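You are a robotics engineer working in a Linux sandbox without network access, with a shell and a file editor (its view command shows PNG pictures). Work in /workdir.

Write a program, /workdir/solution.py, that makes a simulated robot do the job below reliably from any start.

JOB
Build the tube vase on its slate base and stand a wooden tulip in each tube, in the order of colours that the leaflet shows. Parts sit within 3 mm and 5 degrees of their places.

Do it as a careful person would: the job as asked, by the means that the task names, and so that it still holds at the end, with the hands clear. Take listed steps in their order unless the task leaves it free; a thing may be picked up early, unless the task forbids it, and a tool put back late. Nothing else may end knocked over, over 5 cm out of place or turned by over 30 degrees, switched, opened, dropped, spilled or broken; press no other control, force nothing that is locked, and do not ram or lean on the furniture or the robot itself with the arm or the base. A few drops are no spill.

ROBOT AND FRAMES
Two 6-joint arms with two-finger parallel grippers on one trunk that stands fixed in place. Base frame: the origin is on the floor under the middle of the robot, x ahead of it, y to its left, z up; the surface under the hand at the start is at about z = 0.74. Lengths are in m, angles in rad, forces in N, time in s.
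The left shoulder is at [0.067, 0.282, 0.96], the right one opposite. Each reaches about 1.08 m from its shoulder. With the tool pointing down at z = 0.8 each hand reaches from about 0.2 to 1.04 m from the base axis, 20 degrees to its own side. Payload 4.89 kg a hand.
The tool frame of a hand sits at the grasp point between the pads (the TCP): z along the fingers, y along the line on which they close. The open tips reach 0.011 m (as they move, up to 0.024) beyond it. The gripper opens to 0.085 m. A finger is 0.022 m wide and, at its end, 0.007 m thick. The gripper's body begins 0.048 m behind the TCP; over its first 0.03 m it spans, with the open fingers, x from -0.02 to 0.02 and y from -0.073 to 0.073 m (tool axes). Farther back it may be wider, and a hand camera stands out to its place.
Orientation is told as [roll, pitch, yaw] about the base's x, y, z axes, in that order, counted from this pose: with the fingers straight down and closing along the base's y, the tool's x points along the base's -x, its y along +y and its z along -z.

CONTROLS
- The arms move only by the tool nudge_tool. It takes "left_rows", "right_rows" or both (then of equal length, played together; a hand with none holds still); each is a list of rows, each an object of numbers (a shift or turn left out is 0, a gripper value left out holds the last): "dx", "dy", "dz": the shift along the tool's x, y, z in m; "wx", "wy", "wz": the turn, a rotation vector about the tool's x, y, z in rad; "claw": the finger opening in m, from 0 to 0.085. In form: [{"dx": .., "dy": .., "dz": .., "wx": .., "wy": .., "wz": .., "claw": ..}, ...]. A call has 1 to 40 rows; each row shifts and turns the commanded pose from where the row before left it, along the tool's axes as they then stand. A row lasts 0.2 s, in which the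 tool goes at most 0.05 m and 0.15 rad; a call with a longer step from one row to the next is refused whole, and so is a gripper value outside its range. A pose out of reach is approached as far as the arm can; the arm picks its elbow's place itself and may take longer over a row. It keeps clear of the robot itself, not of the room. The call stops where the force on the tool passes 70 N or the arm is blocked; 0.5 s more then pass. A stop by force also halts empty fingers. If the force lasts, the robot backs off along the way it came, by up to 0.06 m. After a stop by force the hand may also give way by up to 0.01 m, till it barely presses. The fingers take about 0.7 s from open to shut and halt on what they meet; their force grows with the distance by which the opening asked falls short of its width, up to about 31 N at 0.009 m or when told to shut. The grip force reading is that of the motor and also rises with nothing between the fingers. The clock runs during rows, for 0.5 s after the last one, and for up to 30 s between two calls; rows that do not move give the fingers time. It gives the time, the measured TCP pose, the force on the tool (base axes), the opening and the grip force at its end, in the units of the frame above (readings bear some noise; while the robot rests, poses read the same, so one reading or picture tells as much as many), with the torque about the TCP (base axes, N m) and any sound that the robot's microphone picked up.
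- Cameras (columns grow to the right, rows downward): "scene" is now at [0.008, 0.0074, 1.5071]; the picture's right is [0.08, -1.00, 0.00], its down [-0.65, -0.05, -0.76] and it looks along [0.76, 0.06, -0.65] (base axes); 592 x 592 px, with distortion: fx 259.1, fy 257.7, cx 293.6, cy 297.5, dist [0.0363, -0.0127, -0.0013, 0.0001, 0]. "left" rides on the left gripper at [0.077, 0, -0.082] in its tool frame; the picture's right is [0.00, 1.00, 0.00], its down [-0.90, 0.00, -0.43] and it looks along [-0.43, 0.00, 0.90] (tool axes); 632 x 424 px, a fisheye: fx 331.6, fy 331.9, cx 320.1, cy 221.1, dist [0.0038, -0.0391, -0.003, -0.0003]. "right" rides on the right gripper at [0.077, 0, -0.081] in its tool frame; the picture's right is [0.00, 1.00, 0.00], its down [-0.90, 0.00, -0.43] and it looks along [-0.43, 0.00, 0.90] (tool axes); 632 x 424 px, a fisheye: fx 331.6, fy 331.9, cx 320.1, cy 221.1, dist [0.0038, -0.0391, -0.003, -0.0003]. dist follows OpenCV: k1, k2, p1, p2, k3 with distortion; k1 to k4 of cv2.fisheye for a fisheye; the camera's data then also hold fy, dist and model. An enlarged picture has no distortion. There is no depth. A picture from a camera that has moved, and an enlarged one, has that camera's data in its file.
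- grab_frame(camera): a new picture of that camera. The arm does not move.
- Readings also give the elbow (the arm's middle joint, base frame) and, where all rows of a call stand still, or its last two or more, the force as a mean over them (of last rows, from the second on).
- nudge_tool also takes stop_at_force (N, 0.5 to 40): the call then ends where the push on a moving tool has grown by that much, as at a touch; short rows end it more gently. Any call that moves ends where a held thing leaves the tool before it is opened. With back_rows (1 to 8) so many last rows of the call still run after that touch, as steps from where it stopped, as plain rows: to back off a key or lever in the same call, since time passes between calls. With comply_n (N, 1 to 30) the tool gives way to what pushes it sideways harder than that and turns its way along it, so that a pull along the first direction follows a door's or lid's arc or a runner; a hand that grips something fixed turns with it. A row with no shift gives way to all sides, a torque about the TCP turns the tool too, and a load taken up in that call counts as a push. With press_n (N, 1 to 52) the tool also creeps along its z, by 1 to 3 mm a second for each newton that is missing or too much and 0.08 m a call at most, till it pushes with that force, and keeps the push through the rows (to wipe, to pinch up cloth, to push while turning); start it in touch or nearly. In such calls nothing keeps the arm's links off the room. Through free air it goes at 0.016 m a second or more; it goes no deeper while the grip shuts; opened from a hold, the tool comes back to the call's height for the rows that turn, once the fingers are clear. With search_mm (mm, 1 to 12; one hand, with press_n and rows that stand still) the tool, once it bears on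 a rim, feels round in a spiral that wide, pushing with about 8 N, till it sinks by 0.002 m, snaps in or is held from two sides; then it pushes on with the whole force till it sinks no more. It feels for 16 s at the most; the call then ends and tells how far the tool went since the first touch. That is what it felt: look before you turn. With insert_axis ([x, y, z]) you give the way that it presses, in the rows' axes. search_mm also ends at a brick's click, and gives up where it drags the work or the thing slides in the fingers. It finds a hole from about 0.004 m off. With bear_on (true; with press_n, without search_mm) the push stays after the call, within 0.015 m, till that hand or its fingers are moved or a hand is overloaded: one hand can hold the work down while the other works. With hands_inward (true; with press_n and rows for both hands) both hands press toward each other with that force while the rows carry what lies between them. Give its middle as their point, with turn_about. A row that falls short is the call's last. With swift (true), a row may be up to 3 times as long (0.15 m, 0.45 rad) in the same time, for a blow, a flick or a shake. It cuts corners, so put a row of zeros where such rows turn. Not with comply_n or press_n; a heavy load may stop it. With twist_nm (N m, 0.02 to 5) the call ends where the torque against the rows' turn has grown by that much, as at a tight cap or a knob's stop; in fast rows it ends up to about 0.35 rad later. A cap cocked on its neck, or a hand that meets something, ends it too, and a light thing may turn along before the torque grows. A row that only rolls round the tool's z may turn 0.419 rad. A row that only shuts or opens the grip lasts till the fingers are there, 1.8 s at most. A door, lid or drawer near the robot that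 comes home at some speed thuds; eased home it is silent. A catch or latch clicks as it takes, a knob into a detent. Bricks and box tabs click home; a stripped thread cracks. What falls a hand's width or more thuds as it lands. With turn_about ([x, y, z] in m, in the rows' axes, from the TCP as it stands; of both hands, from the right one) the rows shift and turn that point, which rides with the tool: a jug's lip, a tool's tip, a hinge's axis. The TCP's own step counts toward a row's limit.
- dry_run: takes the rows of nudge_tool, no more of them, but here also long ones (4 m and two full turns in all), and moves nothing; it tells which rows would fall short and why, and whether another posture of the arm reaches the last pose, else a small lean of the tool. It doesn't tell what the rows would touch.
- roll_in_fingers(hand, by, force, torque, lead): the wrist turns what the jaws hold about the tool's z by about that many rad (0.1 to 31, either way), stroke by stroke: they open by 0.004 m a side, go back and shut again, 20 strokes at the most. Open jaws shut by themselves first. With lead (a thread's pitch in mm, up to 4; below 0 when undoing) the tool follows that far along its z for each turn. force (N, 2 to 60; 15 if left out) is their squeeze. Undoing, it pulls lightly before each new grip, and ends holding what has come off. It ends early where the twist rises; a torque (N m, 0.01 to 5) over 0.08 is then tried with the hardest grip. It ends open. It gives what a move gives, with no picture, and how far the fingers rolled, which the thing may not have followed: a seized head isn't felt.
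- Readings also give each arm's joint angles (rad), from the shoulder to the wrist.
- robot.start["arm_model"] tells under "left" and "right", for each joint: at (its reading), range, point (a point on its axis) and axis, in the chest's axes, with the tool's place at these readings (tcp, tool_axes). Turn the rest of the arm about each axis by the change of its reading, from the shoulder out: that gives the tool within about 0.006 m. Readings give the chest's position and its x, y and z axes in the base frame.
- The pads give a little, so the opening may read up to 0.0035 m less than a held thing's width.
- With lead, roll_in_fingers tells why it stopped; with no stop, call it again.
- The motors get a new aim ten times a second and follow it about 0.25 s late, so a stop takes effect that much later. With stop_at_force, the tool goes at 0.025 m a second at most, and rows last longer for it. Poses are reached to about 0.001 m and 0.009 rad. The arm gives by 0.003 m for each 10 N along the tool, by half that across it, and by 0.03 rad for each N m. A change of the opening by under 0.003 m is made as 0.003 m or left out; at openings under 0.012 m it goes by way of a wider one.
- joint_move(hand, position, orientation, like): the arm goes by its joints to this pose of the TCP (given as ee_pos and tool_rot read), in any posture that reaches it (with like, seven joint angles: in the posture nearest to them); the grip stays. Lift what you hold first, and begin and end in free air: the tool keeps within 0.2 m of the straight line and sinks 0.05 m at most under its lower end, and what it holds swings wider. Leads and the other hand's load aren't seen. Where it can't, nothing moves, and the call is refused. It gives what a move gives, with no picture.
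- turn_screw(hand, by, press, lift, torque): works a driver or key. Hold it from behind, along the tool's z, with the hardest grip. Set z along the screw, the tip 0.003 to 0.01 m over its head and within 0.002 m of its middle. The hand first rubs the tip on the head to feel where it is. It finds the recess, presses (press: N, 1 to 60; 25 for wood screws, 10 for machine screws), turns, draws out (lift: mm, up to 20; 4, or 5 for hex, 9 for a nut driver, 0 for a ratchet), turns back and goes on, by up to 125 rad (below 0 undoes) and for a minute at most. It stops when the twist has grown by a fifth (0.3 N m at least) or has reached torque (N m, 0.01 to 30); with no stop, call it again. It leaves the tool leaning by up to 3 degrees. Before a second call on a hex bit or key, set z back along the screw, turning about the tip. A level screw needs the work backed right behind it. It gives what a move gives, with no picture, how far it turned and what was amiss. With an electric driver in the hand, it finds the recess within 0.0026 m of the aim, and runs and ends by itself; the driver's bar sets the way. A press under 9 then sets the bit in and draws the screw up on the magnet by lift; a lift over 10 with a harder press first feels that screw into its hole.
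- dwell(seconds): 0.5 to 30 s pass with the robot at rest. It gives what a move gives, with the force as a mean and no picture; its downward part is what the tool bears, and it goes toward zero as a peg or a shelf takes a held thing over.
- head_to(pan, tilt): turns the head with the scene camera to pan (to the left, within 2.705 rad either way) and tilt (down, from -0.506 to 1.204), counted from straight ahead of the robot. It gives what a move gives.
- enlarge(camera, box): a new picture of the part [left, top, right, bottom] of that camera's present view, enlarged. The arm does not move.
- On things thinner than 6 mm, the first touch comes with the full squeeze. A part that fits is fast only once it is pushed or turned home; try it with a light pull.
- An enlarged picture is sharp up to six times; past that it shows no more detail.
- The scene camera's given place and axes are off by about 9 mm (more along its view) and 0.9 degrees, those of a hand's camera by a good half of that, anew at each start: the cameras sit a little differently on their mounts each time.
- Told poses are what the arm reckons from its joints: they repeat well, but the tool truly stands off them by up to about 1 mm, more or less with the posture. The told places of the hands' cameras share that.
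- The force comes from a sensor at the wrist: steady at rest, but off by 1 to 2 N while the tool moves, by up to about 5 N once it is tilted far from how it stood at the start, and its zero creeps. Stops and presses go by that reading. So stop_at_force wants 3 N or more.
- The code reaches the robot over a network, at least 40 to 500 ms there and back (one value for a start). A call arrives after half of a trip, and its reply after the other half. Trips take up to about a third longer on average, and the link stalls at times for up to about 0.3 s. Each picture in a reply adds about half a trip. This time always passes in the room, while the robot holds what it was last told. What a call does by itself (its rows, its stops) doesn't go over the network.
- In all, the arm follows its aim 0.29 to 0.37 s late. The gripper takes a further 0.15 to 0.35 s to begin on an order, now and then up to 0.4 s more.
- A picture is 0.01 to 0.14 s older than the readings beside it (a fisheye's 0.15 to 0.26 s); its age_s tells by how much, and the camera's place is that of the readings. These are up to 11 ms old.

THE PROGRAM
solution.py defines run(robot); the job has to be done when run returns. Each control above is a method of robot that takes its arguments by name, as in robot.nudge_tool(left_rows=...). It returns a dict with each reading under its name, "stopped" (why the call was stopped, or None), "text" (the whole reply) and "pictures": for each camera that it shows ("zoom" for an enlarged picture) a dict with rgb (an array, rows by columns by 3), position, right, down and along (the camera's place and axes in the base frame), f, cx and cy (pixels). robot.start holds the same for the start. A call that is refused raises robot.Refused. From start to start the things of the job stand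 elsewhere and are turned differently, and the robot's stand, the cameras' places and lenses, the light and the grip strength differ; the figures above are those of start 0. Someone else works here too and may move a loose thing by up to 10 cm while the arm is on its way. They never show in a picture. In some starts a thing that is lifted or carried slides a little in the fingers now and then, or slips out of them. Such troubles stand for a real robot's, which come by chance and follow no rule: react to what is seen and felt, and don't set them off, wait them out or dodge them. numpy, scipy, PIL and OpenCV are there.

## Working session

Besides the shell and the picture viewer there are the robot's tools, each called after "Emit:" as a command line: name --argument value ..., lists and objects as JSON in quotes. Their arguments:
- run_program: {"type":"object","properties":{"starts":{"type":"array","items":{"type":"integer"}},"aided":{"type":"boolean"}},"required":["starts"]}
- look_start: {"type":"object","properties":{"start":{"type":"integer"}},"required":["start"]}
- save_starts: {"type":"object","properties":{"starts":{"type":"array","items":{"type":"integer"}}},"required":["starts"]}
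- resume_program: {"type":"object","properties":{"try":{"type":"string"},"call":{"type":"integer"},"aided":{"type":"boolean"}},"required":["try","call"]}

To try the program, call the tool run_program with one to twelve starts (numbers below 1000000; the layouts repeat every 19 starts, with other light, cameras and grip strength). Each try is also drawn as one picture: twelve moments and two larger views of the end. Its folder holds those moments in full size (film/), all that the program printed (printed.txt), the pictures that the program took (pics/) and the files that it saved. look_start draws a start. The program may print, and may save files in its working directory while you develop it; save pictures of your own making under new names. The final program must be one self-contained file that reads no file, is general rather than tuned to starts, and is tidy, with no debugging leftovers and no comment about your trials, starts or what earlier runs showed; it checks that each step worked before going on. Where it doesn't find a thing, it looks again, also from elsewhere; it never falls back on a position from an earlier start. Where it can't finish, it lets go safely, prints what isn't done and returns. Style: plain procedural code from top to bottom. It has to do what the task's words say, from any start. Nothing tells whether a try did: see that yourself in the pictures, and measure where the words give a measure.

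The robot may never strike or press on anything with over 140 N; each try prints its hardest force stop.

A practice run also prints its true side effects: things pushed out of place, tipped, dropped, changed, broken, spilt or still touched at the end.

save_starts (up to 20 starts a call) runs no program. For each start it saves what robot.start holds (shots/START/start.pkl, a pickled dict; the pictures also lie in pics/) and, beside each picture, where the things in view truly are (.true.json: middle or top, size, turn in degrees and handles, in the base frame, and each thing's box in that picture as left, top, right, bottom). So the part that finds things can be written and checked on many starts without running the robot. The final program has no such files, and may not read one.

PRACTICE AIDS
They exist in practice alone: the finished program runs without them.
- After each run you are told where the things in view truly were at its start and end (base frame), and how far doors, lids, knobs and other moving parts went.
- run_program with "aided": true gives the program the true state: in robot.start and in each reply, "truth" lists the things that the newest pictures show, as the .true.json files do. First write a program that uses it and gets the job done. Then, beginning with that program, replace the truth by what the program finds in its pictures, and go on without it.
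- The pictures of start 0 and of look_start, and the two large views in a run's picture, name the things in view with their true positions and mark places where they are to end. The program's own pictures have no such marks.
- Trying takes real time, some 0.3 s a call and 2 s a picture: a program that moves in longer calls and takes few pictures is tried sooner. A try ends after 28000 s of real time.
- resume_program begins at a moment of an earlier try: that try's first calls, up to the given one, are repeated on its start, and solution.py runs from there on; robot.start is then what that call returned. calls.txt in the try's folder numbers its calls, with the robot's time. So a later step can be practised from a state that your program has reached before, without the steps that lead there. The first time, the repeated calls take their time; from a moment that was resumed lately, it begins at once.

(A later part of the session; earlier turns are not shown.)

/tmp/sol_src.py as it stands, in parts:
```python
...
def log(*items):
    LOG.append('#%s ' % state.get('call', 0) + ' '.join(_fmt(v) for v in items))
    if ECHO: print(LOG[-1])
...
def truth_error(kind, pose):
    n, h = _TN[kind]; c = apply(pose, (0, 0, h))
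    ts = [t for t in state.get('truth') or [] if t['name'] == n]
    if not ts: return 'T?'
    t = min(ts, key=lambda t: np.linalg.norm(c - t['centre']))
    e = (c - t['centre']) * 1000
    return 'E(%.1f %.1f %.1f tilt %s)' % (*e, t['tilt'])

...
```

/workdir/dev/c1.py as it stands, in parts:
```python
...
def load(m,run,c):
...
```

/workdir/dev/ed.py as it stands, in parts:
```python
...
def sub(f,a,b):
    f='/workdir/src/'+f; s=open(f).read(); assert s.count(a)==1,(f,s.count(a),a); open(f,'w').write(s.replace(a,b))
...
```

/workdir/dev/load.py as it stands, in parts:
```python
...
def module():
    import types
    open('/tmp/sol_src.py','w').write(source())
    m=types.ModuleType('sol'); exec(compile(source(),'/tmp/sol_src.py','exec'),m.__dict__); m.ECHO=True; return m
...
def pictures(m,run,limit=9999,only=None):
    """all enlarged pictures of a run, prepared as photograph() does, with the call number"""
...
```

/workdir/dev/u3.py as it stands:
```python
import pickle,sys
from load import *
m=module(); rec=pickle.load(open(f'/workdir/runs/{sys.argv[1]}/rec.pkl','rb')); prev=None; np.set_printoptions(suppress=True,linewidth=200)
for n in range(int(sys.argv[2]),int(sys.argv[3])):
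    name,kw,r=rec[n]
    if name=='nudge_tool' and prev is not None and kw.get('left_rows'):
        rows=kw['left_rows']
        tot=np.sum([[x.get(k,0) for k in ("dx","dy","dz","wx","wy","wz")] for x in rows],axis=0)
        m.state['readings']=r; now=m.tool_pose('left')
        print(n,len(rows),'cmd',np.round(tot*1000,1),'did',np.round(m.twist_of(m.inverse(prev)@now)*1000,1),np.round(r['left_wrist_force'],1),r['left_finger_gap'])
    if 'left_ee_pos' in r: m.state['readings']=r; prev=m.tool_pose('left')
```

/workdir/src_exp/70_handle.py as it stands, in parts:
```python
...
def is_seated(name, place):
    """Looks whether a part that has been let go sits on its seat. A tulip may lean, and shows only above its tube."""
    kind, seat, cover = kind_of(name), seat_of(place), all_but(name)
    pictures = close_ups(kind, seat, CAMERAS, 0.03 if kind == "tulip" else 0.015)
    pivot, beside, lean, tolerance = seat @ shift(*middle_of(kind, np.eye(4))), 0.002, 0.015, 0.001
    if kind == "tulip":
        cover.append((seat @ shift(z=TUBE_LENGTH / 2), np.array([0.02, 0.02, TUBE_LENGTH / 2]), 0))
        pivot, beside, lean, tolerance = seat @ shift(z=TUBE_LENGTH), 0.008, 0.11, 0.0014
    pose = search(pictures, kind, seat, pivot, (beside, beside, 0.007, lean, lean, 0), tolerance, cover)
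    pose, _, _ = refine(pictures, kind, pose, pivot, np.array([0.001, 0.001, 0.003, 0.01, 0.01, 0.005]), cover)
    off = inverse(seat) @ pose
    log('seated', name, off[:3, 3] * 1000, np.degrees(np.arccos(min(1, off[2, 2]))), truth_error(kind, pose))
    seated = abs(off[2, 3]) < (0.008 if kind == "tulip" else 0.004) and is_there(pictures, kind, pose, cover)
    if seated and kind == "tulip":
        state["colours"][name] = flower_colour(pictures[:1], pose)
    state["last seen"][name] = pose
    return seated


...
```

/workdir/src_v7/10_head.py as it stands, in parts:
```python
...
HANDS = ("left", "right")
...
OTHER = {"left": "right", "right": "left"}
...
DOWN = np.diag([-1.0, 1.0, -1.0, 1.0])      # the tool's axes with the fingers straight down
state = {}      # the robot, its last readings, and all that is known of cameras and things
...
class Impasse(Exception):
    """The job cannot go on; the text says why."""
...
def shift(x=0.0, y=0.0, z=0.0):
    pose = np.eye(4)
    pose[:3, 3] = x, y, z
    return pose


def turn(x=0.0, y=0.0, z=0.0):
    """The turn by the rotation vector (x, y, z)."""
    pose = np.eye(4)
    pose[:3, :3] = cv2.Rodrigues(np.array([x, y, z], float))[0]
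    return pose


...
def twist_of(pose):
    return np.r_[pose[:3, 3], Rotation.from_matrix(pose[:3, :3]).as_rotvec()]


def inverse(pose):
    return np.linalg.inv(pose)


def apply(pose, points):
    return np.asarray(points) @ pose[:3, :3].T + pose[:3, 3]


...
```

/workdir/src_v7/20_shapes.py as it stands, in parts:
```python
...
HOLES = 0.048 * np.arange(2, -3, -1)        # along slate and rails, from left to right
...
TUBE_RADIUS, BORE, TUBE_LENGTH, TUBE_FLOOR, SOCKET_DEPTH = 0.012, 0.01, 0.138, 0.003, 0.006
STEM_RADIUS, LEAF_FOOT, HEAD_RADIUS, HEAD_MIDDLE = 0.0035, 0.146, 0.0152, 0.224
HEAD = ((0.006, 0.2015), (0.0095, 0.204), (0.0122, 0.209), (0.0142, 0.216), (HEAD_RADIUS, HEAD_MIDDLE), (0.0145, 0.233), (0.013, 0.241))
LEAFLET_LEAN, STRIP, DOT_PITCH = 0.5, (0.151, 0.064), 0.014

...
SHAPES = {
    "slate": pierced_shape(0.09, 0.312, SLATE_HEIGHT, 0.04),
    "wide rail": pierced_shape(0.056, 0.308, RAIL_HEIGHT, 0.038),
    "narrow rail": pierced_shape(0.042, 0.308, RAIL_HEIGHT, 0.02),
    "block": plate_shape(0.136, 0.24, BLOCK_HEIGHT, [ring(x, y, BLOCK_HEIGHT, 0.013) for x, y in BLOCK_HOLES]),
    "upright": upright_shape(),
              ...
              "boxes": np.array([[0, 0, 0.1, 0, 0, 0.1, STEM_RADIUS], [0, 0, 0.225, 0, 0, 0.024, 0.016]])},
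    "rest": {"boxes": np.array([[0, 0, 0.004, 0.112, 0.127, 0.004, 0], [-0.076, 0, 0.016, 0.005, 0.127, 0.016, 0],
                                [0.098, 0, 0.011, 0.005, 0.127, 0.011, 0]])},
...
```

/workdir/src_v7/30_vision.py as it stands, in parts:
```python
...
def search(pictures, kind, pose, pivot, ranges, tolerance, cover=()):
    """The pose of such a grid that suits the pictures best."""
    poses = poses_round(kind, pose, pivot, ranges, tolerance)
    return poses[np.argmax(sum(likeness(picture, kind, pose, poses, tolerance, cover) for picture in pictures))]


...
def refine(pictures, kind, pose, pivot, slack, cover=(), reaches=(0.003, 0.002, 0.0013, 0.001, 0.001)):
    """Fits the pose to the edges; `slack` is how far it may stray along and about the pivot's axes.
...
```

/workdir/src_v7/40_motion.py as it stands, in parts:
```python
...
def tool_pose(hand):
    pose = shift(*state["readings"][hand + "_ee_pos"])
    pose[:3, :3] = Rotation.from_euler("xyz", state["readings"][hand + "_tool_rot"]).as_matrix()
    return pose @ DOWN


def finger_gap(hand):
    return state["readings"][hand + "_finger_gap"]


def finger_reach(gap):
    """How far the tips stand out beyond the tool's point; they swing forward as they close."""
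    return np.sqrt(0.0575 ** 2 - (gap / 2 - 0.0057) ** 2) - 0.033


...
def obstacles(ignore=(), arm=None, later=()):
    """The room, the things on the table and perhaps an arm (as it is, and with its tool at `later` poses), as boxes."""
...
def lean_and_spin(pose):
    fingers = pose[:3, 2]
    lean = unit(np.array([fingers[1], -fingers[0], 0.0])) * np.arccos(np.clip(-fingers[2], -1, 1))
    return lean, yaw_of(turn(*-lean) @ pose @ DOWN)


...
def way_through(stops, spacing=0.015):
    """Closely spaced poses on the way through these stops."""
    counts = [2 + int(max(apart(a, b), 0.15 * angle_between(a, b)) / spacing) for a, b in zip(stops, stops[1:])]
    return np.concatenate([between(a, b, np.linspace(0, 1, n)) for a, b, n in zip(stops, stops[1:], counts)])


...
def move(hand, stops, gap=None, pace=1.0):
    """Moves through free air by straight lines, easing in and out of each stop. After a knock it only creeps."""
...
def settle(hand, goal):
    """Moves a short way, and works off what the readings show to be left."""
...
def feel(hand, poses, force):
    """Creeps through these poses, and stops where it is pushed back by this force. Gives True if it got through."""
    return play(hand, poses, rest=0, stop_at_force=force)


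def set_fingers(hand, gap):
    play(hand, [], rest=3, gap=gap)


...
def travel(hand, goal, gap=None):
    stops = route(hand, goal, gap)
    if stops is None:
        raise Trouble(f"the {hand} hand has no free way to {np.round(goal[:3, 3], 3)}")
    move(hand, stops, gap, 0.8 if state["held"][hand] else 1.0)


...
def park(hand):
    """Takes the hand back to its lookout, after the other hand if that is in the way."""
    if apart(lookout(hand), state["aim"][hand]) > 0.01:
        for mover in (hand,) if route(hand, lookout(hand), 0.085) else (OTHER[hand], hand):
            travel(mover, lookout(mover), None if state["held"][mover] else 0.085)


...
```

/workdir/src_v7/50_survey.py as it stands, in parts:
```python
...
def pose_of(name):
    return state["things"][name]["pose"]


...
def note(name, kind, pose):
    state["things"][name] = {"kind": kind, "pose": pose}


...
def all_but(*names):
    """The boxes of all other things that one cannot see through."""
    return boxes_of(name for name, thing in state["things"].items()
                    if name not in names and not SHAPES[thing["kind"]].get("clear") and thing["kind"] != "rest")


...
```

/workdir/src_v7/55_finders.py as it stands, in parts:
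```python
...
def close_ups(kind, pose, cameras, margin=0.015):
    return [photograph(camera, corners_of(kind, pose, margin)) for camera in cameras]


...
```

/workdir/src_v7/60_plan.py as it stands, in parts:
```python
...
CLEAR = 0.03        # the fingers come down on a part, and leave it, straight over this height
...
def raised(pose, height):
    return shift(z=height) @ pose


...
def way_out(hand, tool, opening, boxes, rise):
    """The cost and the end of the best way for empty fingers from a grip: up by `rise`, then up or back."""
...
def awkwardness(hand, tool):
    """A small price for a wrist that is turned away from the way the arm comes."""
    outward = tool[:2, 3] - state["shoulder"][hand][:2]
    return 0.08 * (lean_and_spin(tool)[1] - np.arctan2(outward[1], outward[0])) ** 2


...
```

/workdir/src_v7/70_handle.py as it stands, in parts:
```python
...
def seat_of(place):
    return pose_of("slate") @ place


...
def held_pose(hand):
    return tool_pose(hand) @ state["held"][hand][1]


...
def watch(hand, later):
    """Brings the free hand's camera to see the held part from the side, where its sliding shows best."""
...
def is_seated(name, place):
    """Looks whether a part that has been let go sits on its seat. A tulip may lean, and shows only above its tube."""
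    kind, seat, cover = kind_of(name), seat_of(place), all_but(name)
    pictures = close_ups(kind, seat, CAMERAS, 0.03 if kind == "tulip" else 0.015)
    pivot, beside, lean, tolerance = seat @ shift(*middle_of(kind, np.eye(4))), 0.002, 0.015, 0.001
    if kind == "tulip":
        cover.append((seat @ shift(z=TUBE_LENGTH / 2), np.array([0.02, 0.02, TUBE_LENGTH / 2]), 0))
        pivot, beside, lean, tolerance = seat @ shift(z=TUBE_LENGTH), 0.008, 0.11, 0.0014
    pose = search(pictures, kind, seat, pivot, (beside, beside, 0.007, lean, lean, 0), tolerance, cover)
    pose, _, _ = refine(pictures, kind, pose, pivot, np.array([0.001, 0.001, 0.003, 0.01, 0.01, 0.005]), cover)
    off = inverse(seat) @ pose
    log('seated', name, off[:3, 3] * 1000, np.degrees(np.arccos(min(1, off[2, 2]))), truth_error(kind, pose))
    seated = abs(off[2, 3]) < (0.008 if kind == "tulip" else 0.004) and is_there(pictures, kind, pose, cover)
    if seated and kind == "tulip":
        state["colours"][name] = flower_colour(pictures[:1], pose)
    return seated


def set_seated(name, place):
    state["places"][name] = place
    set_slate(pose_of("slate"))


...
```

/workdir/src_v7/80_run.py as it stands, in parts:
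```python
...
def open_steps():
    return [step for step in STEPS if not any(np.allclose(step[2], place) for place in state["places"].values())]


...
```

View /workdir/v/a.png

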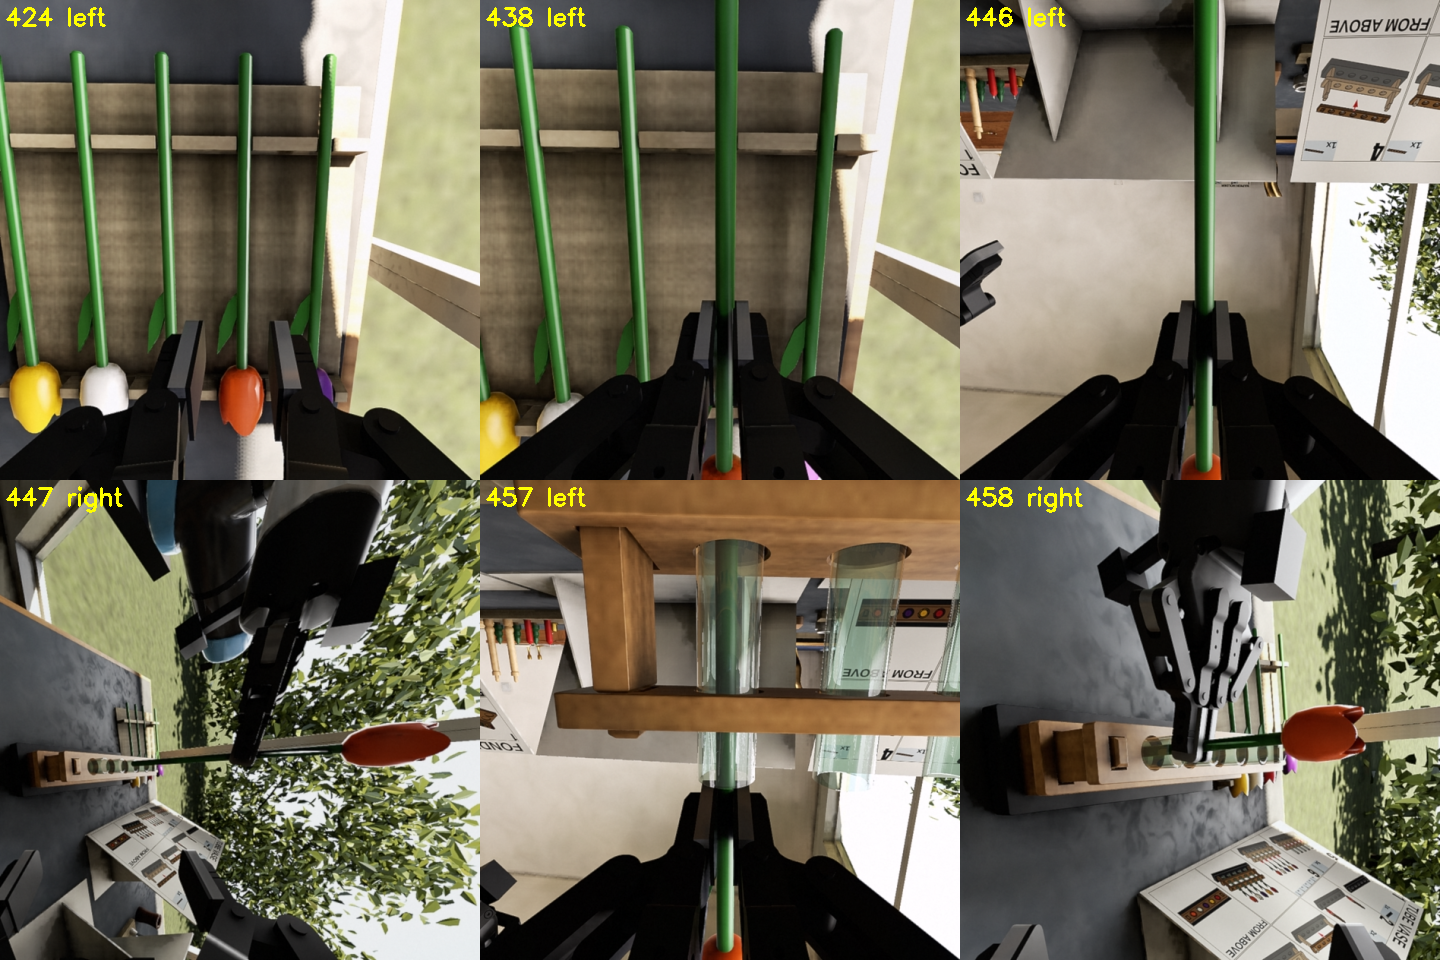

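```bash
cd /workdir/dev; OMP_NUM_THREADS=1 python u2.py 1.0; OMP_NUM_THREADS=1 python u3.py 041_start143 44 72; cat ../src/57_seek.py | head -120
```

```text
55 0 lean [-1.2 -0.6] 0.08 deg ['0.169   9.0 -0.7 4.0', '0.078 -12.6 -0.2 3.5']
55 0 lean [ 4.4 -5.5] 0.40 deg ['0.226   8.3 -0.9 4.0', '0.086 -20.0  0.2 3.5']
61 1 lean [19.6 -1.3] 1.12 deg ['0.175   8.1 -0.6 4.0', '0.084 -15.3 -0.4 4.0']
61 1 lean [24.5 -2.5] 1.41 deg ['0.215  10.0 -0.8 4.0', '0.100 -20.0  0.3 3.7']
86 2 lean [28.1 -9.3] 1.69 deg ['0.168   9.9 -0.7 4.0', '0.081 -13.5 -0.5 4.1']
86 2 lean [29.2 -7.9] 1.73 deg ['0.228  11.7 -0.9 4.0', '0.090 -13.3 -5.3 3.5']
92 1 lean [12.3  5.2] 0.77 deg ['0.173  10.8 -0.6 4.0', '0.086 -13.5  0.1 3.5']
92 1 lean [14.4  2.7] 0.84 deg ['0.220  10.0 -0.9 4.0', '0.100 -16.7  0.4 3.5']
160 1 lean [-14.6 -16.3] 1.25 deg ['0.141   0.0 -0.1 3.9', '0.128   2.7 -0.4 3.8']
160 1 lean [-10.3 -12.6] 0.93 deg ['0.171   5.0 -0.1 3.9', '0.133   5.0  1.3 4.0']
166 1 lean [-2.4  7.1] 0.43 deg ['0.130  -3.6 -0.2 4.0', '0.127  -2.7 -0.9 4.1']
166 1 lean [-2.   6.5] 0.39 deg ['0.130  -3.3 -0.1 4.0', '0.141  -3.3  1.2 4.0']
192 1 lean [ 15.8 -18.6] 1.40 deg ['0.167  -4.5  0.0 3.9', '0.180   9.9 -0.7 3.9']
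192 1 lean [ 15.3 -18.5] 1.37 deg ['0.160  -5.0  0.1 3.9', '0.195  10.0 -1.0 3.9']
198 1 lean [-12.4   9.1] 0.88 deg ['0.165  -5.4  0.0 3.9', '0.184   9.0 -0.7 3.9']
198 1 lean [-13.6   8.4] 0.92 deg ['0.153  -6.7  0.1 3.9', '0.197   8.3 -0.9 3.9']
46 6 cmd [32.9  2.  70.8 -0.  -0.   0. ] did [32.9  2.1 70.5  0.   0.  -0. ] [ 0.6 -0.5  0. ] 0.0424
47 2 cmd [-0.9  0.5 -0.3  0.8  2.1  3.5] did [-1.6  0.8 -0.3  6.  -0.8  6.7] [ 0.2 -0.5  0. ] 0.0424
48 2 cmd [ 0.7 -0.2  0.  -5.3  2.8 -3.2] did [  0.7  -0.3  -0.5 -13.    5.9  -2.4] [-0.1 -0.2 -0.2] 0.0424
49 2 cmd [ 0.   0.1  0.5  7.7 -3.1 -0.8] did [ 0.8 -0.   1.1 16.7  2.9 -1.6] [ 0.3 -0.8  0. ] 0.0424
50 7 cmd [20.1  0.7 22.3  0.  -0.   0. ] did [19.3  0.8 22.5 -0.   0.  -0. ] [ 0.1 -0.2  0.1] 0.0424
51 3 cmd [0. 0. 0. 0. 0. 0.] did [-0.1 -0.  -0.1 -0.  -2.   0.1] [ 0.  -0.3  0.3] 0.0327
52 9 cmd [-47.7  -7.6 -35.2 -18.5  34.8  15.3] did [-47.5  -7.8 -34.9 -19.9  30.4  16.6] [ 0.1  0.  -0.7] 0.0327
56 2 cmd [ 4.4  0.3 -3.7 11.7 13.8 -9.9] did [ 3.9 -0.3 -3.4  9.  17.9 -8.7] [ 0.6 -0.4 -0.3] 0.0327
57 2 cmd [ 0.1  0.4 -0.4 -4.8 -3.6 -2.2] did [ 0.4  0.8 -0.5 -3.8 -2.1 -4.6] [ 0.  -0.4 -0.4] 0.0327
58 2 cmd [-0.3 -0.4  0.1 -1.  -1.5  2.5] did [ 0.2  0.1  0.2 -5.7 -6.   1.7] [ 0.1 -0.2 -0.4] 0.0327
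59 2 cmd [-0.5 -0.5 -0.1  4.7  4.4  0.8] did [-1.5 -0.8 -0.4  9.8  6.1  4.5] [ 0.6 -0.7 -0.9] 0.0327
62 2 cmd [-0.6  0.4 -0.3 -0.4  0.8  0.3] did [-0.  -0.1  0.   0.   0.   0. ] [ 0.4 -0.4 -0.7] 0.0327
63 2 cmd [ 0.4  0.7 -0.  -5.5 -0.8 -3.5] did [ 0.2  1.3  0.2 -4.7 -0.2 -7. ] [ 0.4 -0.4 -0.5] 0.0327
64 2 cmd [ 0.2 -0.6 -0.2 -0.8 -0.7  3.5] did [ 0.6 -0.7 -0.3  0.  -0.   0. ] [ 0.2 -0.6 -0.6] 0.0327
65 2 cmd [-0.4  0.1  0.1 -0.8 -0.7  3.5] did [-1.   0.7 -0.4  0.6 -6.8  9.4] [ 0.  -0.3 -0.4] 0.0327
66 4 cmd [32.9  0.8 40.3 -0.  -0.  -0. ] did [33.1  0.3 40.2 -0.   0.  -0. ] [ 0.3 -0.3  0. ] 0.0327
67 2 cmd [ 0.6 -0.3  0.4 -1.4  6.1 -5.9] did [ 0.6 -0.6  1.5  0.   7.8 -8.7] [ 0.4 -0.2 -0.5] 0.0327
68 2 cmd [-0.   0.4 -1.1 -1.4 -1.7  2.7] did [-0.1  0.5 -1.9 -8.5  4.1  3. ] [ 0.  -0.2 -0.5] 0.0327
69 2 cmd [ 0.  -0.2  0.8  7.1 -5.8 -0.3] did [-0.   0.1  0.1  5.9 -3.1 -3.8] [-0.1 -0.2 -0.3] 0.0327
70 8 cmd [ 3.8  0.1  4.6 -0.  -0.  -0. ] did [ 3.2 -0.5  5.7 -0.  -2.   0. ] [ 0.1 -0.1  0. ] 0.0327
71 3 cmd [0. 0. 0. 0. 0. 0.] did [ 0.1 -0.1  0.   5.7  2.1  6.9] [ 0.2  0.  -0.1] 0.044
# ---------------------------------------------------------------------------------------------
# Seeking a part that has been moved or has fallen
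# ---------------------------------------------------------------------------------------------

SLENDER = ("upright", "tube", "tulip")      # the parts that are long along their own z


# What pictures show at the least of a thing that is really there: the agreement of the edges at its low end,
# along its middle and at its high end, and its tint. Any one set will do; glare can take a tube's tint away.
EVIDENCE = {"slate": [(0.07, 0.07, 0.07)], "vase": [(0.05, 0.04, 0.05), (None, 0.15, 0.15), (0.15, 0.15, None)],
            "upright": [(0.06, 0.13, 0.03)], "wide rail": [(0.12, 0.12, 0.12)], "narrow rail": [(0.12, 0.12, 0.12)],
            "tube": [(0.02, 0.025, 0.02, 0.14), (0.05, 0.1, 0.1, None)],
            "tulip": [(-0.1, 0.06, 0.04, 0.16), (-0.1, 0.02, 0.15, 0.6)]}


def long_axis(kind):
    return 2 if kind in SLENDER else 1


def tints_of(picture, kind, pose, cover):
    """How green a tube, or a tulip's stem, looks in this pose, at as many places as are in view."""
    if kind == "tulip":
        return list(stem_tints(picture, pose, pose[None], cover, 0.003)[0])
    score, share = glassiness(picture, pose[None], [])
    return [score[0] / max(share[0], 0.1)] * int(20 * share[0])


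def is_there(pictures, kind, pose, cover, new=False):
    """True if the pictures show a thing in this pose. Its ends count for themselves, as the rest looks the same if it shifts.
    A tube that is new at this place needs more proof, because any long straight edge looks a little like one."""
    ends, found = corners_of(kind, np.eye(4))[:, long_axis(kind)], [[], [], [], []]
    for picture in pictures:
        points, directions = visible_edges(picture, kind, pose, cover)
        if len(points) >= 10:
            sections = np.digitize((apply(inverse(pose), points)[:, long_axis(kind)] - ends.min()) / np.ptp(ends), (0.18, 0.8))
            for section, value in zip(sections, agreement(picture, points, directions, np.eye(4)[None], 0.001)[0]):
                found[section].append(value)
        if kind in ("tube", "tulip"):
            found[3] += tints_of(picture, kind, pose, cover)
    margins = [[np.mean(values) - least for values, least in zip(found, needs) if least is not None and len(values) >= 15]
               for needs in EVIDENCE[kind]]
    log('   there', kind, max(min(m, default=-1) for m in margins), [round(np.mean(v), 2) if v else 0 for v in found], [len(v) for v in found])
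    return any(min(some, default=0) > (0.035 if new and kind == "tube" else 0.0) for some in margins)


def middle_of(kind, pose):
    corners = corners_of(kind, np.eye(4))
    return apply(pose, (corners.min(axis=0) + corners.max(axis=0)) / 2)


def rests_of(kind, every=None):
    """The ways in which a part can rest on a level top, with its middle over the origin: all that look
    different, or else one for every so many degrees."""
    standing, fallen = np.eye(4), turn(x=np.pi / 2)
    ways = {"upright": ((standing, 180, 8), (fallen, 360, 5)), "tube": ((standing, 1, 1), (fallen, 180, 5)),
            "tulip": ((turn(x=1.515), 360, 3),)}.get(kind, ((standing, 180, 2.5),))
    return [turn(z=np.radians(yaw - 90)) @ shift(*-middle_of(kind, axes)[:2], -corners_of(kind, axes)[:, 2].min()) @ axes
            for axes, span, step in ways for yaw in (np.arange(0, 360, every) if every else np.arange(0, span, step))]


def unexplained(picture):
    """A copy of the picture in which the edges of the known things do not count."""
    weight = np.ones(picture["image"].shape[:2], np.float32)
    for name in state["things"]:
        if pose_of(name) is not None and name != "rest":
            points, _ = visible_edges(picture, kind_of(name), pose_of(name), all_but(name))
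            distances = np.linalg.norm(points - camera_pose(picture)[:3, 3], axis=1)
            for pixel, distance in zip(to_pixels(picture, points), distances):
                cv2.circle(weight, np.round(pixel).astype(int), int(np.ceil(0.0022 * picture["f"] / distance)), 0, -1)
    return {**{key: value for key, value in picture.items() if isinstance(key, str)}, "weight": weight}


def resemblance(picture, kind, guess, poses, tolerance, cover=()):
    """The likeness of the edges, and for a tube also that of its tint."""
    scores = likeness(picture, kind, guess, poses, tolerance, cover)
    if kind == "tube":
        scores += 0.25 * glassiness(picture, poses, [pose_of(name) for name in TUBES if pose_of(name) is not None])[0]
    return scores


def best_of(kind, scored, count):
    """The best few of these (score, pose) pairs that are not nearly the same."""
    kept = []
    for _, pose in sorted(scored, key=lambda pair: -pair[0]):
        if all(np.linalg.norm(middle_of(kind, pose) - middle_of(kind, other)) > 0.015 or abs(pose[:3, 2] @ other[:3, 2]) < 0.95 for other in kept):
            kept.append(pose)
    return kept[:count]


def leads_in(picture, kind, place, radius):
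    """The likeliest resting poses of a part round a place, going by this picture alone."""
    scored, bare = [], {**picture, "cover": []}
    for rest in rests_of(kind):
        guess = shift(*place) @ rest
        poses = poses_round(kind, guess, shift(*place), (radius, radius, 0, 0, 0, 0), 0.003)
        scores = resemblance(bare, kind, guess, poses, 0.003)
        scored.append((scores.max(), poses[scores.argmax()]))
    return best_of(kind, scored, 3)


def fit_freely(pictures, kind, pose):
    """Fits a pose that may be a little off in any way. Gives how like the part it looks, and the pose."""
    cover, pivot = all_but(), pose @ shift(*middle_of(kind, np.eye(4)))
    spin = 0.0 if "profile" in SHAPES[kind] else 1.0
    ranges = (0.003, 0.003, 0.005, 0.04, 0.04, 0.2 * spin) if kind in SLENDER else (0.003, 0.005, 0.003, 0.02, 0.1, 0.02)
    pose = search(pictures, kind, pose, pivot, ranges, 0.0015, cover)
    pose, _, _ = refine(pictures, kind, pose, pivot, np.array([0.005, 0.005, 0.005, 0.05, 0.05, 0.1 * spin]), cover)
    return np.mean([resemblance(picture, kind, pose, pose[None], 0.001, cover)[0] for picture in pictures]), pose


def follow_lead(pictures, eye, kind, lead):
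    """Settles a lead by all pictures: the part may lie higher, and lean, in ways that look the same from that eye."""
    ray = unit(eye - middle_of(kind, lead))
    lead, across = shift(*0.02 * ray) @ lead, unit(np.cross(ray, lead[:3, long_axis(kind)]))
    pivot = shift(*middle_of(kind, lead))
    pivot[:3, :3] = np.c_[np.cross(across, ray), across, ray]
    ranges = (0.011, 0.005, 0.045, 0.0 if "profile" in SHAPES[kind] else 0.2, 0.6 if kind in SLENDER else 0.25, 0.05)
    return fit_freely(pictures, kind, search(pictures, kind, lead, pivot, ranges, 0.003, all_but()))
```

```bash
cd /workdir/dev; cat > u4.py <<'P'
import re,pickle,sys
from load import *
run='041_start143'; m=module(); m.ECHO=False
pairs=[(54,55),(60,61),(85,86),(91,92),(159,160),(165,166),(191,192),(197,198)]
ps={p['call']:p for p in pictures(m,run,999,sum(pairs,()))}
st=pickle.load(open(f'/workdir/runs/{run}/state.pkl','rb')); m.state.update(st)
slate=m.pose_of('slate')
H={int(g[1]):g for g in (re.match(r'#(\d+) hang .*\[\[(.*?)\] \[(.*?)\]\]',l) for l in open(f'/workdir/runs/{run}/log.txt')) if g}
ref=[(-1.2,-0.6),(19.6,-1.3),(28.1,-9.3),(12.3,5.2),(-14.6,-16.3),(-2.4,7.1),(15.8,-18.6),(-12.4,9.1)]
for (a,b),rf in zip(pairs,ref):
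    seat=slate@m.shift(0,m.HOLES[4 if a<120 else 3],0.021)
    z=np.array(H[b][2].split(),float)/1000; o=np.array(H[b][3].split(),float)/1000
    guess=seat@m.shift(*o)@m.turn(-z[1],z[0],0)
    T=[t for t in ps[b]['truth'] if t['name']=='wooden tulip']; t=min(T,key=lambda t:np.linalg.norm(t['centre']-m.apply(guess,(0,0,.1245))))
    out=[]
    for R in (0.0037,0.004):
      m.SHAPES['stem']={'edges':np.zeros((0,6)),'profile':[((R,0.085),(R,0.196),0.001)],'boxes':np.array([[0,0,0.14,0,0,0.056,R]])}
      P=[ps[a],ps[b]]
      pivot=guess@m.shift(z=0.14)
      pose=m.search(P,'stem',guess,pivot,(0.003,0.003,0,0.04,0.04,0),0.0004,[])
      out.append(np.round(pose[:2,2]*1000))
      pose,share,_=m.refine(P,'stem',pose,pivot,np.array([0.003,0.003,0,0.05,0.05,0]),[],(0.001,0.0007,0.0005,0.0005))
      out.append(np.round(pose[:2,2]*1000,1))
    print(b,t['tilt'],rf,*out,round(share,2),m.truth_error('tulip',pose) if m.state.update(truth=T) is None else '')
P
OMP_NUM_THREADS=1 python u4.py
```

```text
55 0 (-1.2, -0.6) [ 6. -3.] [-2.5  0.4] [ 6. -3.] [-2.3  0.8] 0.71 E(2.1 0.8 1.8 tilt 0)
61 1 (19.6, -1.3) [14. -0.] [15.5 -0. ] [ 35. -14.] [16.5  1.2] 0.76 E(2.0 1.4 1.2 tilt 1)
86 2 (28.1, -9.3) [ 34. -12.] [28.2 -7.9] [ 34. -12.] [27.7 -8.5] 0.73 E(2.1 0.8 2.3 tilt 2)
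92 1 (12.3, 5.2) [18.  2.] [8.8 3.4] [ 28. -10.] [11.   5.8] 0.75 E(1.4 1.6 1.7 tilt 1)
160 1 (-14.6, -16.3) [ -3. -20.] [ -6.3 -32.6] [-14. -19.] [-11.2 -28.5] 0.67 E(0.5 3.0 0.8 tilt 1)
166 1 (-2.4, 7.1) [ 0. 11.] [-0.2  9.1] [-1. -1.] [-4.   7.7] 0.73 E(1.0 3.0 1.4 tilt 1)
192 1 (15.8, -18.6) [ 21. -17.] [ 14.5 -20.3] [ 21. -17.] [ 16.9 -18.3] 0.96 E(1.4 1.9 1.5 tilt 1)
198 1 (-12.4, 9.1) [-6. 11.] [-12.5   9. ] [-18.  12.] [-12.1  10. ] 0.94 E(1.1 1.9 1.1 tilt 1)
```

```bash
cd /workdir; cp src_exp/75_upright.py /tmp/old_upright.py; cat > src/75_upright.py <<'P'
# ---------------------------------------------------------------------------------------------
# Standing a tulip upright: let go by its stem it leans on the rim, but set down by its head it stands free
# ---------------------------------------------------------------------------------------------

HEAD_WIDTH, HEAD_OPENING = 0.033, 0.045     # between the fingers when they hold a tulip's head, and when they leave it


def head_of(pose):
    return apply(pose, (0, 0, HEAD_MIDDLE))


def best_head_grip(name, pose, seat):
    """The hand and the grip, in the tulip's frame, that hold it by the widest part of its head with the most room."""
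    boxes, options = obstacles([name]), [(np.inf, None, None)]
    for hand, lean, spin in itertools.product(HANDS, (0.5, 0.7, 0.9, 1.1), np.arange(-1.5, 1.6, 0.25)):
        held_at = turn(z=spin) @ shift(z=HEAD_MIDDLE) @ turn(y=-lean) @ DOWN @ shift(z=0.012 - finger_reach(HEAD_WIDTH))
        cost = 0.5 * abs(lean - 0.7) + awkwardness(hand, seat @ held_at) + 0.3 * (hand == "right")
        cost += sum(way_out(hand, part @ held_at, HEAD_OPENING, boxes, DRAWN)[0] for part in (pose, seat))
        options.append((cost, hand, held_at))
    log('head grip', [(o[0], o[1], o[1] and lean_and_spin(seat @ o[2])) for o in [min(options, key=lambda option: option[0])]])
    return min(options, key=lambda option: option[0])[1:]


def take_by_head(name, hand, tool):
    """Shuts the fingers on a standing tulip's head."""
    travel(hand, way_out(hand, tool, HEAD_OPENING, obstacles([name]), CLEAR)[1], HEAD_OPENING)
    settle(hand, raised(tool, CLEAR))
    feel(hand, way_through([raised(tool, CLEAR), tool], 0.005), 6)
    set_fingers(hand, 0.0)
    log('head gap', finger_gap(hand), state["readings"][hand + "_grip_force"], state["readings"][hand + "_wrist_force"], (tool_pose(hand) - tool)[:3, 3] * 1000)


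def measure_hang(hand, seat):
    """Looks from two sides how the stem hangs from the fingers that hold the head."""
    name, hold = state["held"][hand]
    tool = tool_pose(hand)
    guess, cover = tool @ hold, all_but(name)
    pictures, pivot = close_ups("stem", guess, HANDS, 0.015), guess @ shift(z=HEAD_MIDDLE)
    pose = search(pictures, "stem", guess, pivot, (0.004, 0.004, 0, 0.06, 0.06, 0), 0.0006, cover)
    pose, share, _ = refine(pictures, "stem", pose, pivot, np.array([0.003, 0.003, 0, 0.05, 0.05, 0]), cover, (0.001, 0.0007, 0.0005, 0.0005))
    log('hang', twist_of(inverse(pivot) @ pose @ inverse(guess) @ pivot) * 1000, share, (inverse(seat) @ pose)[:3, 2:].T * 1000, truth_error("tulip", pose))
    state["held"][hand] = (name, inverse(tool) @ pose)


def set_down_plumb(hand, seat):
    """Lowers the tulip till its foot touches, and again if the readings show that the wrist has not kept it plumb."""
    last = seat @ inverse(state["held"][hand][1])
    for _ in range(6):
        settle(hand, raised(last, 0.004))
        feel(hand, way_through([raised(last, 0.004), raised(last, -0.0005)], 0.0015), 4)
        off = inverse(seat) @ held_pose(hand)
        log('set', off[:3, 2:].T * 1000, state["readings"][hand + "_wrist_force"], bool(state["readings"]["stopped"]))
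        if np.hypot(*off[:2, 2]) < 0.005:
            return


def stand_upright(name, pose):
    """Draws a leaning tulip a little way out by its head, and sets it down plumb in the middle of its tube."""
    place = state["places"][name]
    seat = seat_of(place)
    hand, held_at = best_head_grip(name, pose, seat)
    if hand is None:
        return
    park(OTHER[hand])
    take_by_head(name, hand, pose @ held_at)
    hold = inverse(held_at) @ shift(z=(head_of(seat) - head_of(tool_pose(hand) @ inverse(held_at)))[2])
    del state["places"][name]
    note(name, "tulip", None)
    state["held"][hand] = (name, hold)
    move(hand, [raised(state["aim"][hand], 0.015), raised(seat, DRAWN) @ inverse(hold)], pace=0.3)
    watch(hand, [seat @ held_at, way_out(hand, seat @ held_at, HEAD_OPENING, obstacles(), CLEAR)[1]])
    for _ in range(3):
        measure_hang(hand, seat)
        settle(hand, raised(seat, DRAWN) @ inverse(state["held"][hand][1]))
    set_down_plumb(hand, seat)
    peek(hand, seat)  # dev
    set_fingers(hand, finger_gap(hand) + 0.004)
    peek(hand, seat)  # dev
    set_fingers(hand, HEAD_OPENING)
    peek(hand, seat)  # dev
    state["held"][hand] = None
    move(hand, [raised(state["aim"][hand], CLEAR), way_out(hand, state["aim"][hand], HEAD_OPENING, obstacles(), CLEAR)[1]], pace=0.4)
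    set_seated(name, place)


P
cat > /tmp/e.py <<'P'
from ed import *
sub('20_shapes.py','''LEAFLET_LEAN, STRIP''','''DRAWN = 0.06                                # how far a tulip is drawn out of its tube to see how its stem hangs
LEAFLET_LEAN, STRIP''')
sub('20_shapes.py','''    "rest": {''','''    "stem": {"edges": np.zeros((0, 6)), "profile": [((0.004, TUBE_LENGTH - DRAWN + 0.007), (0.004, 0.196), 0.001)],
             "boxes": np.array([[0, 0, 0.14, 0, 0, 0.056, 0.004]])},
    "rest": {''')
sub('70_handle.py','''    return seated
''','''    state["last seen"][name] = pose
    return seated
''')
P
cat dev/ed.py; cd dev; PYTHONPATH=. python /tmp/e.py
cat > x7.py <<'P'

def peek(hand, seat):
    state["readings"] = state["robot"].dwell(seconds=1.0)
    ps = close_ups("stem", seat @ shift(z=0.03), HANDS, 0.015)
    off = inverse(seat) @ held_pose(hand)
    ts = [t for t in state['truth'] if t['name'] == 'wooden tulip']
    t = min(ts, key=lambda t: np.linalg.norm(apply(seat, (0, 0, .1245)) - t['centre']))
    log('peek', finger_gap(hand), off[:3, 2:].T * 1000, state["readings"][hand + "_wrist_force"], t['centre'], t['tilt'], t['yaw'])

_assemble = assemble
def assemble(hand, place):
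    name = state["held"][hand][0]
    _assemble(hand, place)
    for k in range(2):
        stand_upright(name, state["last seen"][name])
        is_seated(name, place)
        log('RESULT', apply(inverse(seat_of(place)) @ state["last seen"][name], (0, 0, HEAD_MIDDLE)) * 1000)
    if len(open_steps()) <= 3:
        raise Impasse("test over")
P
grep -n "def close_ups" -A6 ../src/*.py; cd ..; sh dev/resume.sh 040_start143 421 dev/x7.py
```

```text
import re
def sub(f,a,b):
    f='/workdir/src/'+f; s=open(f).read(); assert s.count(a)==1,(f,s.count(a),a); open(f,'w').write(s.replace(a,b))
def func(f,name,new):
    """replace the top-level function `name`"""
    f='/workdir/src/'+f; s=open(f).read()
    m=re.search(r'^def %s\(.*?(?=^\S|\Z)'%name,s,re.S|re.M); assert m,name
    m=re.search(r'^def %s\(.*?\n(?=\n\n\S|\n*\Z)'%name,s,re.S|re.M)
    open(f,'w').write(s[:m.start()]+(new.strip('\n')+'\n' if new.strip() else '')+(s[m.end():] if new.strip() else s[m.end():].lstrip('\n')))
../src/55_finders.py:30:def close_ups(kind, pose, cameras, margin=0.015):
../src/55_finders.py-31-    return [photograph(camera, corners_of(kind, pose, margin)) for camera in cameras]
../src/55_finders.py-32-
../src/55_finders.py-33-
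../src/55_finders.py-34-def find_tubes(pictures, middle, radius, count, known=()):
../src/55_finders.py-35-    """Up to `count` poses of tubes that stand on the table round a place, other than the known ones."""
../src/55_finders.py-36-    offsets = np.arange(-radius, radius, 0.004)
```

Emit:
resume_program --try "040_start143" --call 421 --aided true

```text
start 143: the program ran to its end; ended at 1099 s after 271 calls; force stops 0; side effects: none; picture: runs/045_start143/film.png
truly, at the start (base frame, m): slate base middle [0.793, 0.011, 0.752], turned -96.0 degrees; oak upright middle [0.733, -0.255, 0.822], turned -90.0 degrees; oak upright middle [0.733, -0.335, 0.822], turned -90.0 degrees; wide rail middle [0.601, -0.044, 0.746], turned -86.0 degrees; narrow rail middle [0.692, 0.007, 0.746], turned -91.0 degrees; glass tube middle [0.908, -0.362, 0.809], turned 52.0 degrees; wooden tulip middle [0.747, 0.322, 0.77], turned -88.0 degrees; glass tube middle [0.892, -0.064, 0.809], turned 2.0 degrees; wooden tulip middle [0.75, 0.222, 0.77], turned -88.0 degrees; glass tube middle [0.885, -0.277, 0.809], turned -21.0 degrees; wooden tulip middle [0.743, 0.422, 0.77], turned -88.0 degrees; glass tube middle [0.922, -0.153, 0.809], turned 84.0 degrees; wooden tulip middle [0.749, 0.272, 0.77], turned -88.0 degrees; glass tube middle [0.561, -0.258, 0.809], turned -95.0 degrees; wooden tulip middle [0.745, 0.372, 0.77], turned -88.0 degrees; tulip rest middle [0.744, 0.323, 0.756], turned -88.0 degrees
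truly, at the end (base frame, m): slate base middle [0.793, 0.011, 0.752], turned -96.0 degrees; oak upright middle [0.78, -0.122, 0.814], turned -96.0 degrees; oak upright middle [0.807, 0.145, 0.814], turned -96.0 degrees; wide rail middle [0.794, 0.012, 0.806], turned -96.0 degrees; narrow rail middle [0.794, 0.012, 0.866], turned -96.0 degrees; glass tube middle [0.799, 0.06, 0.827], turned 107.0 degrees; wooden tulip middle [0.747, 0.322, 0.77], turned -88.0 degrees; glass tube middle [0.784, -0.084, 0.827], turned 42.0 degrees; wooden tulip middle [0.75, 0.222, 0.77], turned -88.0 degrees; glass tube middle [0.794, 0.011, 0.827], turned 20.0 degrees; wooden tulip middle [0.743, 0.422, 0.77], turned -88.0 degrees; glass tube middle [0.803, 0.108, 0.827], turned 138.0 degrees; wooden tulip middle [0.788, -0.041, 0.886], turned -96.0 degrees; glass tube middle [0.788, -0.036, 0.827], turned -117.0 degrees; wooden tulip middle [0.789, -0.086, 0.886], turned -84.0 degrees; tube block middle [0.765, -0.315, 0.756], turned -90.0 degrees
Stopped: test over.
Not done: the third tulip from the right, the fourth tulip from the right, the fifth tulip from the right.
```

```bash
cd /workdir; grep "seated\|head g\|hang\|peek\|set \|RESULT\|TROUBLE\|watch" runs/045_start143/log.txt | cut -c1-200
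```

```text
#24 watch 1.358 [0.8353 -0.2572 1.018] ([0.9738 0.2272 0] -1.48e-17)
#43 seated tulip 5 [-0.3026 -5.146 1.083] 3.783 E(-1.5 0.9 0.7 tilt 4)
#43 head grip ((6.121e-06 left ([-0.3941 -0.5779 0] -0.5983)))
#51 head gap 0.0321 24.8 [0.4 -0.4 0.2] [-0.8583 0.0969 -0.9961]
#52 watch 1.449 [0.7427 -0.2549 0.9331] ([0.7833 -0.6216 0] 1.107e-17)
#55 hang [1.391 -0.2854 0.0074 8.791 -2.126 0.0073] 0.9526 [[-3.855 -8.881 1000] [1.757 1.636 59.04]] E(-0.3 2.2 -0.1 tilt 0)
#59 hang [-0.0921 0.2305 0.0043 -0.6872 0.3843 0.0098] 0.9369 [[1.403 -1.268 1000] [-0.6891 0.3922 60.22]] E(-0.1 2.1 0.1 tilt 0)
#64 hang [-0.028 -0.0705 0.0054 -0.0697 -0.0252 0.0041] 0.9377 [[1.378 -1.198 1000] [-0.7112 0.306 60.02]] E(-0.1 2.0 -0.1 tilt 0)
#70 set [[-0.3855 -0.2543 1000] [-0.4903 0.2596 0.6416]] [0.4 -0.3 1.3] False
#73 peek 0.0321 [[-0.3855 -0.2543 1000] [-0.4903 0.2596 0.5416]] [0.4 -0.5 2.4] [0.783 -0.084 0.886] 0 -82
#77 peek 0.0367 [[-0.3855 -0.2543 1000] [-0.4 0.3688 -0.5584]] [0.2 0.1 0.2] [0.788 -0.088 0.886] 3 -83
#81 peek 0.0448 [[-0.3855 -0.2543 1000] [-0.4 0.3688 -0.5584]] [0.2 -0.1 0.2] [0.788 -0.088 0.886] 3 -83
#85 seated tulip 5 [5.726 -0.401 1.301] 1.513 E(1.5 1.6 1.2 tilt 3)
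#85 RESULT [7.099 -6.155 225.2]
#85 head grip ((6.121e-06 left ([-0.3941 -0.5779 0] -0.5983)))
#93 head gap 0.0327 25.2 [0.5 -0.2 -0.3] [0.0116 0.4129 -0.2402]
#94 watch 1.469 [0.743 -0.2533 0.9335] ([0.7833 -0.6216 0] 1.107e-17)
#97 hang [2.104 -1.046 0.0279 -8.355 28.99 -0.1576] 0.9421 [[28.66 0.6159 999.6] [-4.616 -1.137 59.52]] E(0.2 1.8 -0.6 tilt 2)
#103 hang [0.2156 0.2017 0.0051 -0.2207 0.9066 0.0019] 0.9363 [[-5.359 -2.196 1000] [0.7559 0.5453 60.03]] E(-0.5 2.0 -0.1 tilt 1)
#109 hang [-0.0754 -0.2848 0.0113 0.0482 -1.968 0.003] 0.9375 [[3.098 -2.128 1000] [-1.131 0.4659 60.04]] E(-0.3 2.1 -0.0 tilt 0)
#118 set [[1.48 3.104 1000] [0.6709 -0.9799 0.3812]] [0.3 -0.4 -0.4] False
#121 peek 0.0327 [[1.48 3.104 1000] [0.5712 -0.9897 0.5812]] [0.4 -0.3 -0.4] [0.784 -0.085 0.887] 1 -83
#125 peek 0.0367 [[1.48 3.104 1000] [0.6708 -0.9799 0.4812]] [0.3 0 -0.2] [0.789 -0.087 0.886] 2 -84
#129 peek 0.0448 [[1.48 3.104 1000] [0.6708 -0.9799 0.5812]] [0.3 -0.3 -0.1] [0.789 -0.087 0.886] 2 -84
#133 seated tulip 5 [3.693 -0.3783 2.055] 1.328 E(0.3 2.4 1.9 tilt 2)
#133 RESULT [8.178 -2.99 226]
#156 watch 1.212 [0.749 -0.2082 1.052] ([0.7833 -0.6216 0] 1.107e-17)
#175 seated tulip 2 [1.818 -8.281 1.715] 5.331 E(-0.4 1.1 1.2 tilt 4)
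#175 head grip ((0.07578 left ([-0.6823 -0.155 0] -1.347)))
#183 head gap 0.0327 25.1 [-0.2 -0.8 0.3] [-0.301 0.3283 0.3619]
#184 watch 1.546 [0.6006 -0.093 1.031] ([0.2955 -0.9553 0] 0.3)
#187 hang [0.3412 -0.6696 -0.0018 21.81 -5.513 -0.0199] 0.9656 [[-9.76 -17.68 999.8] [2.152 3.724 60.79]] E(0.3 3.3 0.8 tilt 1)
#193 hang [0.2117 0.0822 -0.0002 0.199 1.175 -0.0003] 0.9523 [[-3 0.9473 1000] [0.8243 -0.4633 59.48]] E(0.6 2.5 0.5 tilt 0)
#199 hang [-0.103 0.1383 0.0001 0.6983 -0.0584 -0.0003] 0.9408 [[-3.06 0.2517 1000] [1.026 -0.1425 59.98]] E(0.8 2.7 -0.0 tilt 0)
#208 set [[-3.06 0.2492 1000] [1.277 -0.2282 0.5758]] [0 -0.9 0.3] False
#211 peek 0.0327 [[-3.06 0.2492 1000] [1.277 -0.2282 0.6758]] [0.1 -0.9 0.3] [0.788 -0.037 0.886] 0 -96
#215 peek 0.0367 [[-3.06 0.2492 1000] [1.159 -0.0389 -0.1243]] [-0.5 -0.8 -0.1] [0.79 -0.042 0.886] 2 -95
#219 peek 0.0448 [[-3.06 0.2492 1000] [1.159 -0.0389 -0.0243]] [-0.3 -0.8 -0.1] [0.79 -0.042 0.886] 2 -95
#223 seated tulip 2 [5.438 -5.956 1.443] 0.6019 E(1.7 1.2 1.4 tilt 2)
#223 RESULT [3.203 -6.689 225.4]
#223 head grip ((0.1179 left ([-0.6996 0.0186 0] -1.597)))
#231 head gap 0.0327 24.5 [-0.2 -1 0.2] [0.4412 -0.004 0.0626]
#232 watch 1.561 [0.5921 -0.0343 1.03] ([0 -1 0] 3.217e-33)
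#235 hang [0.6273 -1.98 -0.0048 18.44 16.11 0.0797] 0.925 [[20.03 -18.05 999.6] [-3.314 2.436 59.7]] E(1.4 2.2 -0.3 tilt 2)
#241 hang [-0.2911 -0.0714 0.0062 -1.736 0.1081 -0.0011] 0.9539 [[-1.206 -3.609 1000] [-0.3124 0.8485 60.07]] E(0.8 2.4 -0.9 tilt 0)
#247 hang [-0.1263 0.2004 -0 1.098 0.0058 -0] 0.949 [[-3.831 2.161 1000] [0.3943 -0.3918 60.24]] E(1.1 1.8 0.3 tilt 0)
#256 set [[2.146 2.519 1000] [0.3454 -0.6582 0.0397]] [-0.8 -1.1 2.2] False
#259 peek 0.0327 [[2.146 2.519 1000] [0.3358 -0.5587 0.0397]] [-0.6 -0.9 2.8] [0.788 -0.036 0.886] 1 -95
#263 peek 0.0367 [[2.146 2.519 1000] [0.3074 -0.2602 -1.06]] [-0.5 -0.9 0.2] [0.788 -0.041 0.886] 2 -96
#267 peek 0.0448 [[2.146 2.519 1000] [0.3074 -0.2602 -1.06]] [-0.6 -0.8 0.1] [0.788 -0.041 0.886] 2 -96
#271 seated tulip 2 [0.8478 -2.042 1.093] 1.417 E(1.7 1.9 1.1 tilt 2)
#271 RESULT [2.888 -7.191 225]
```

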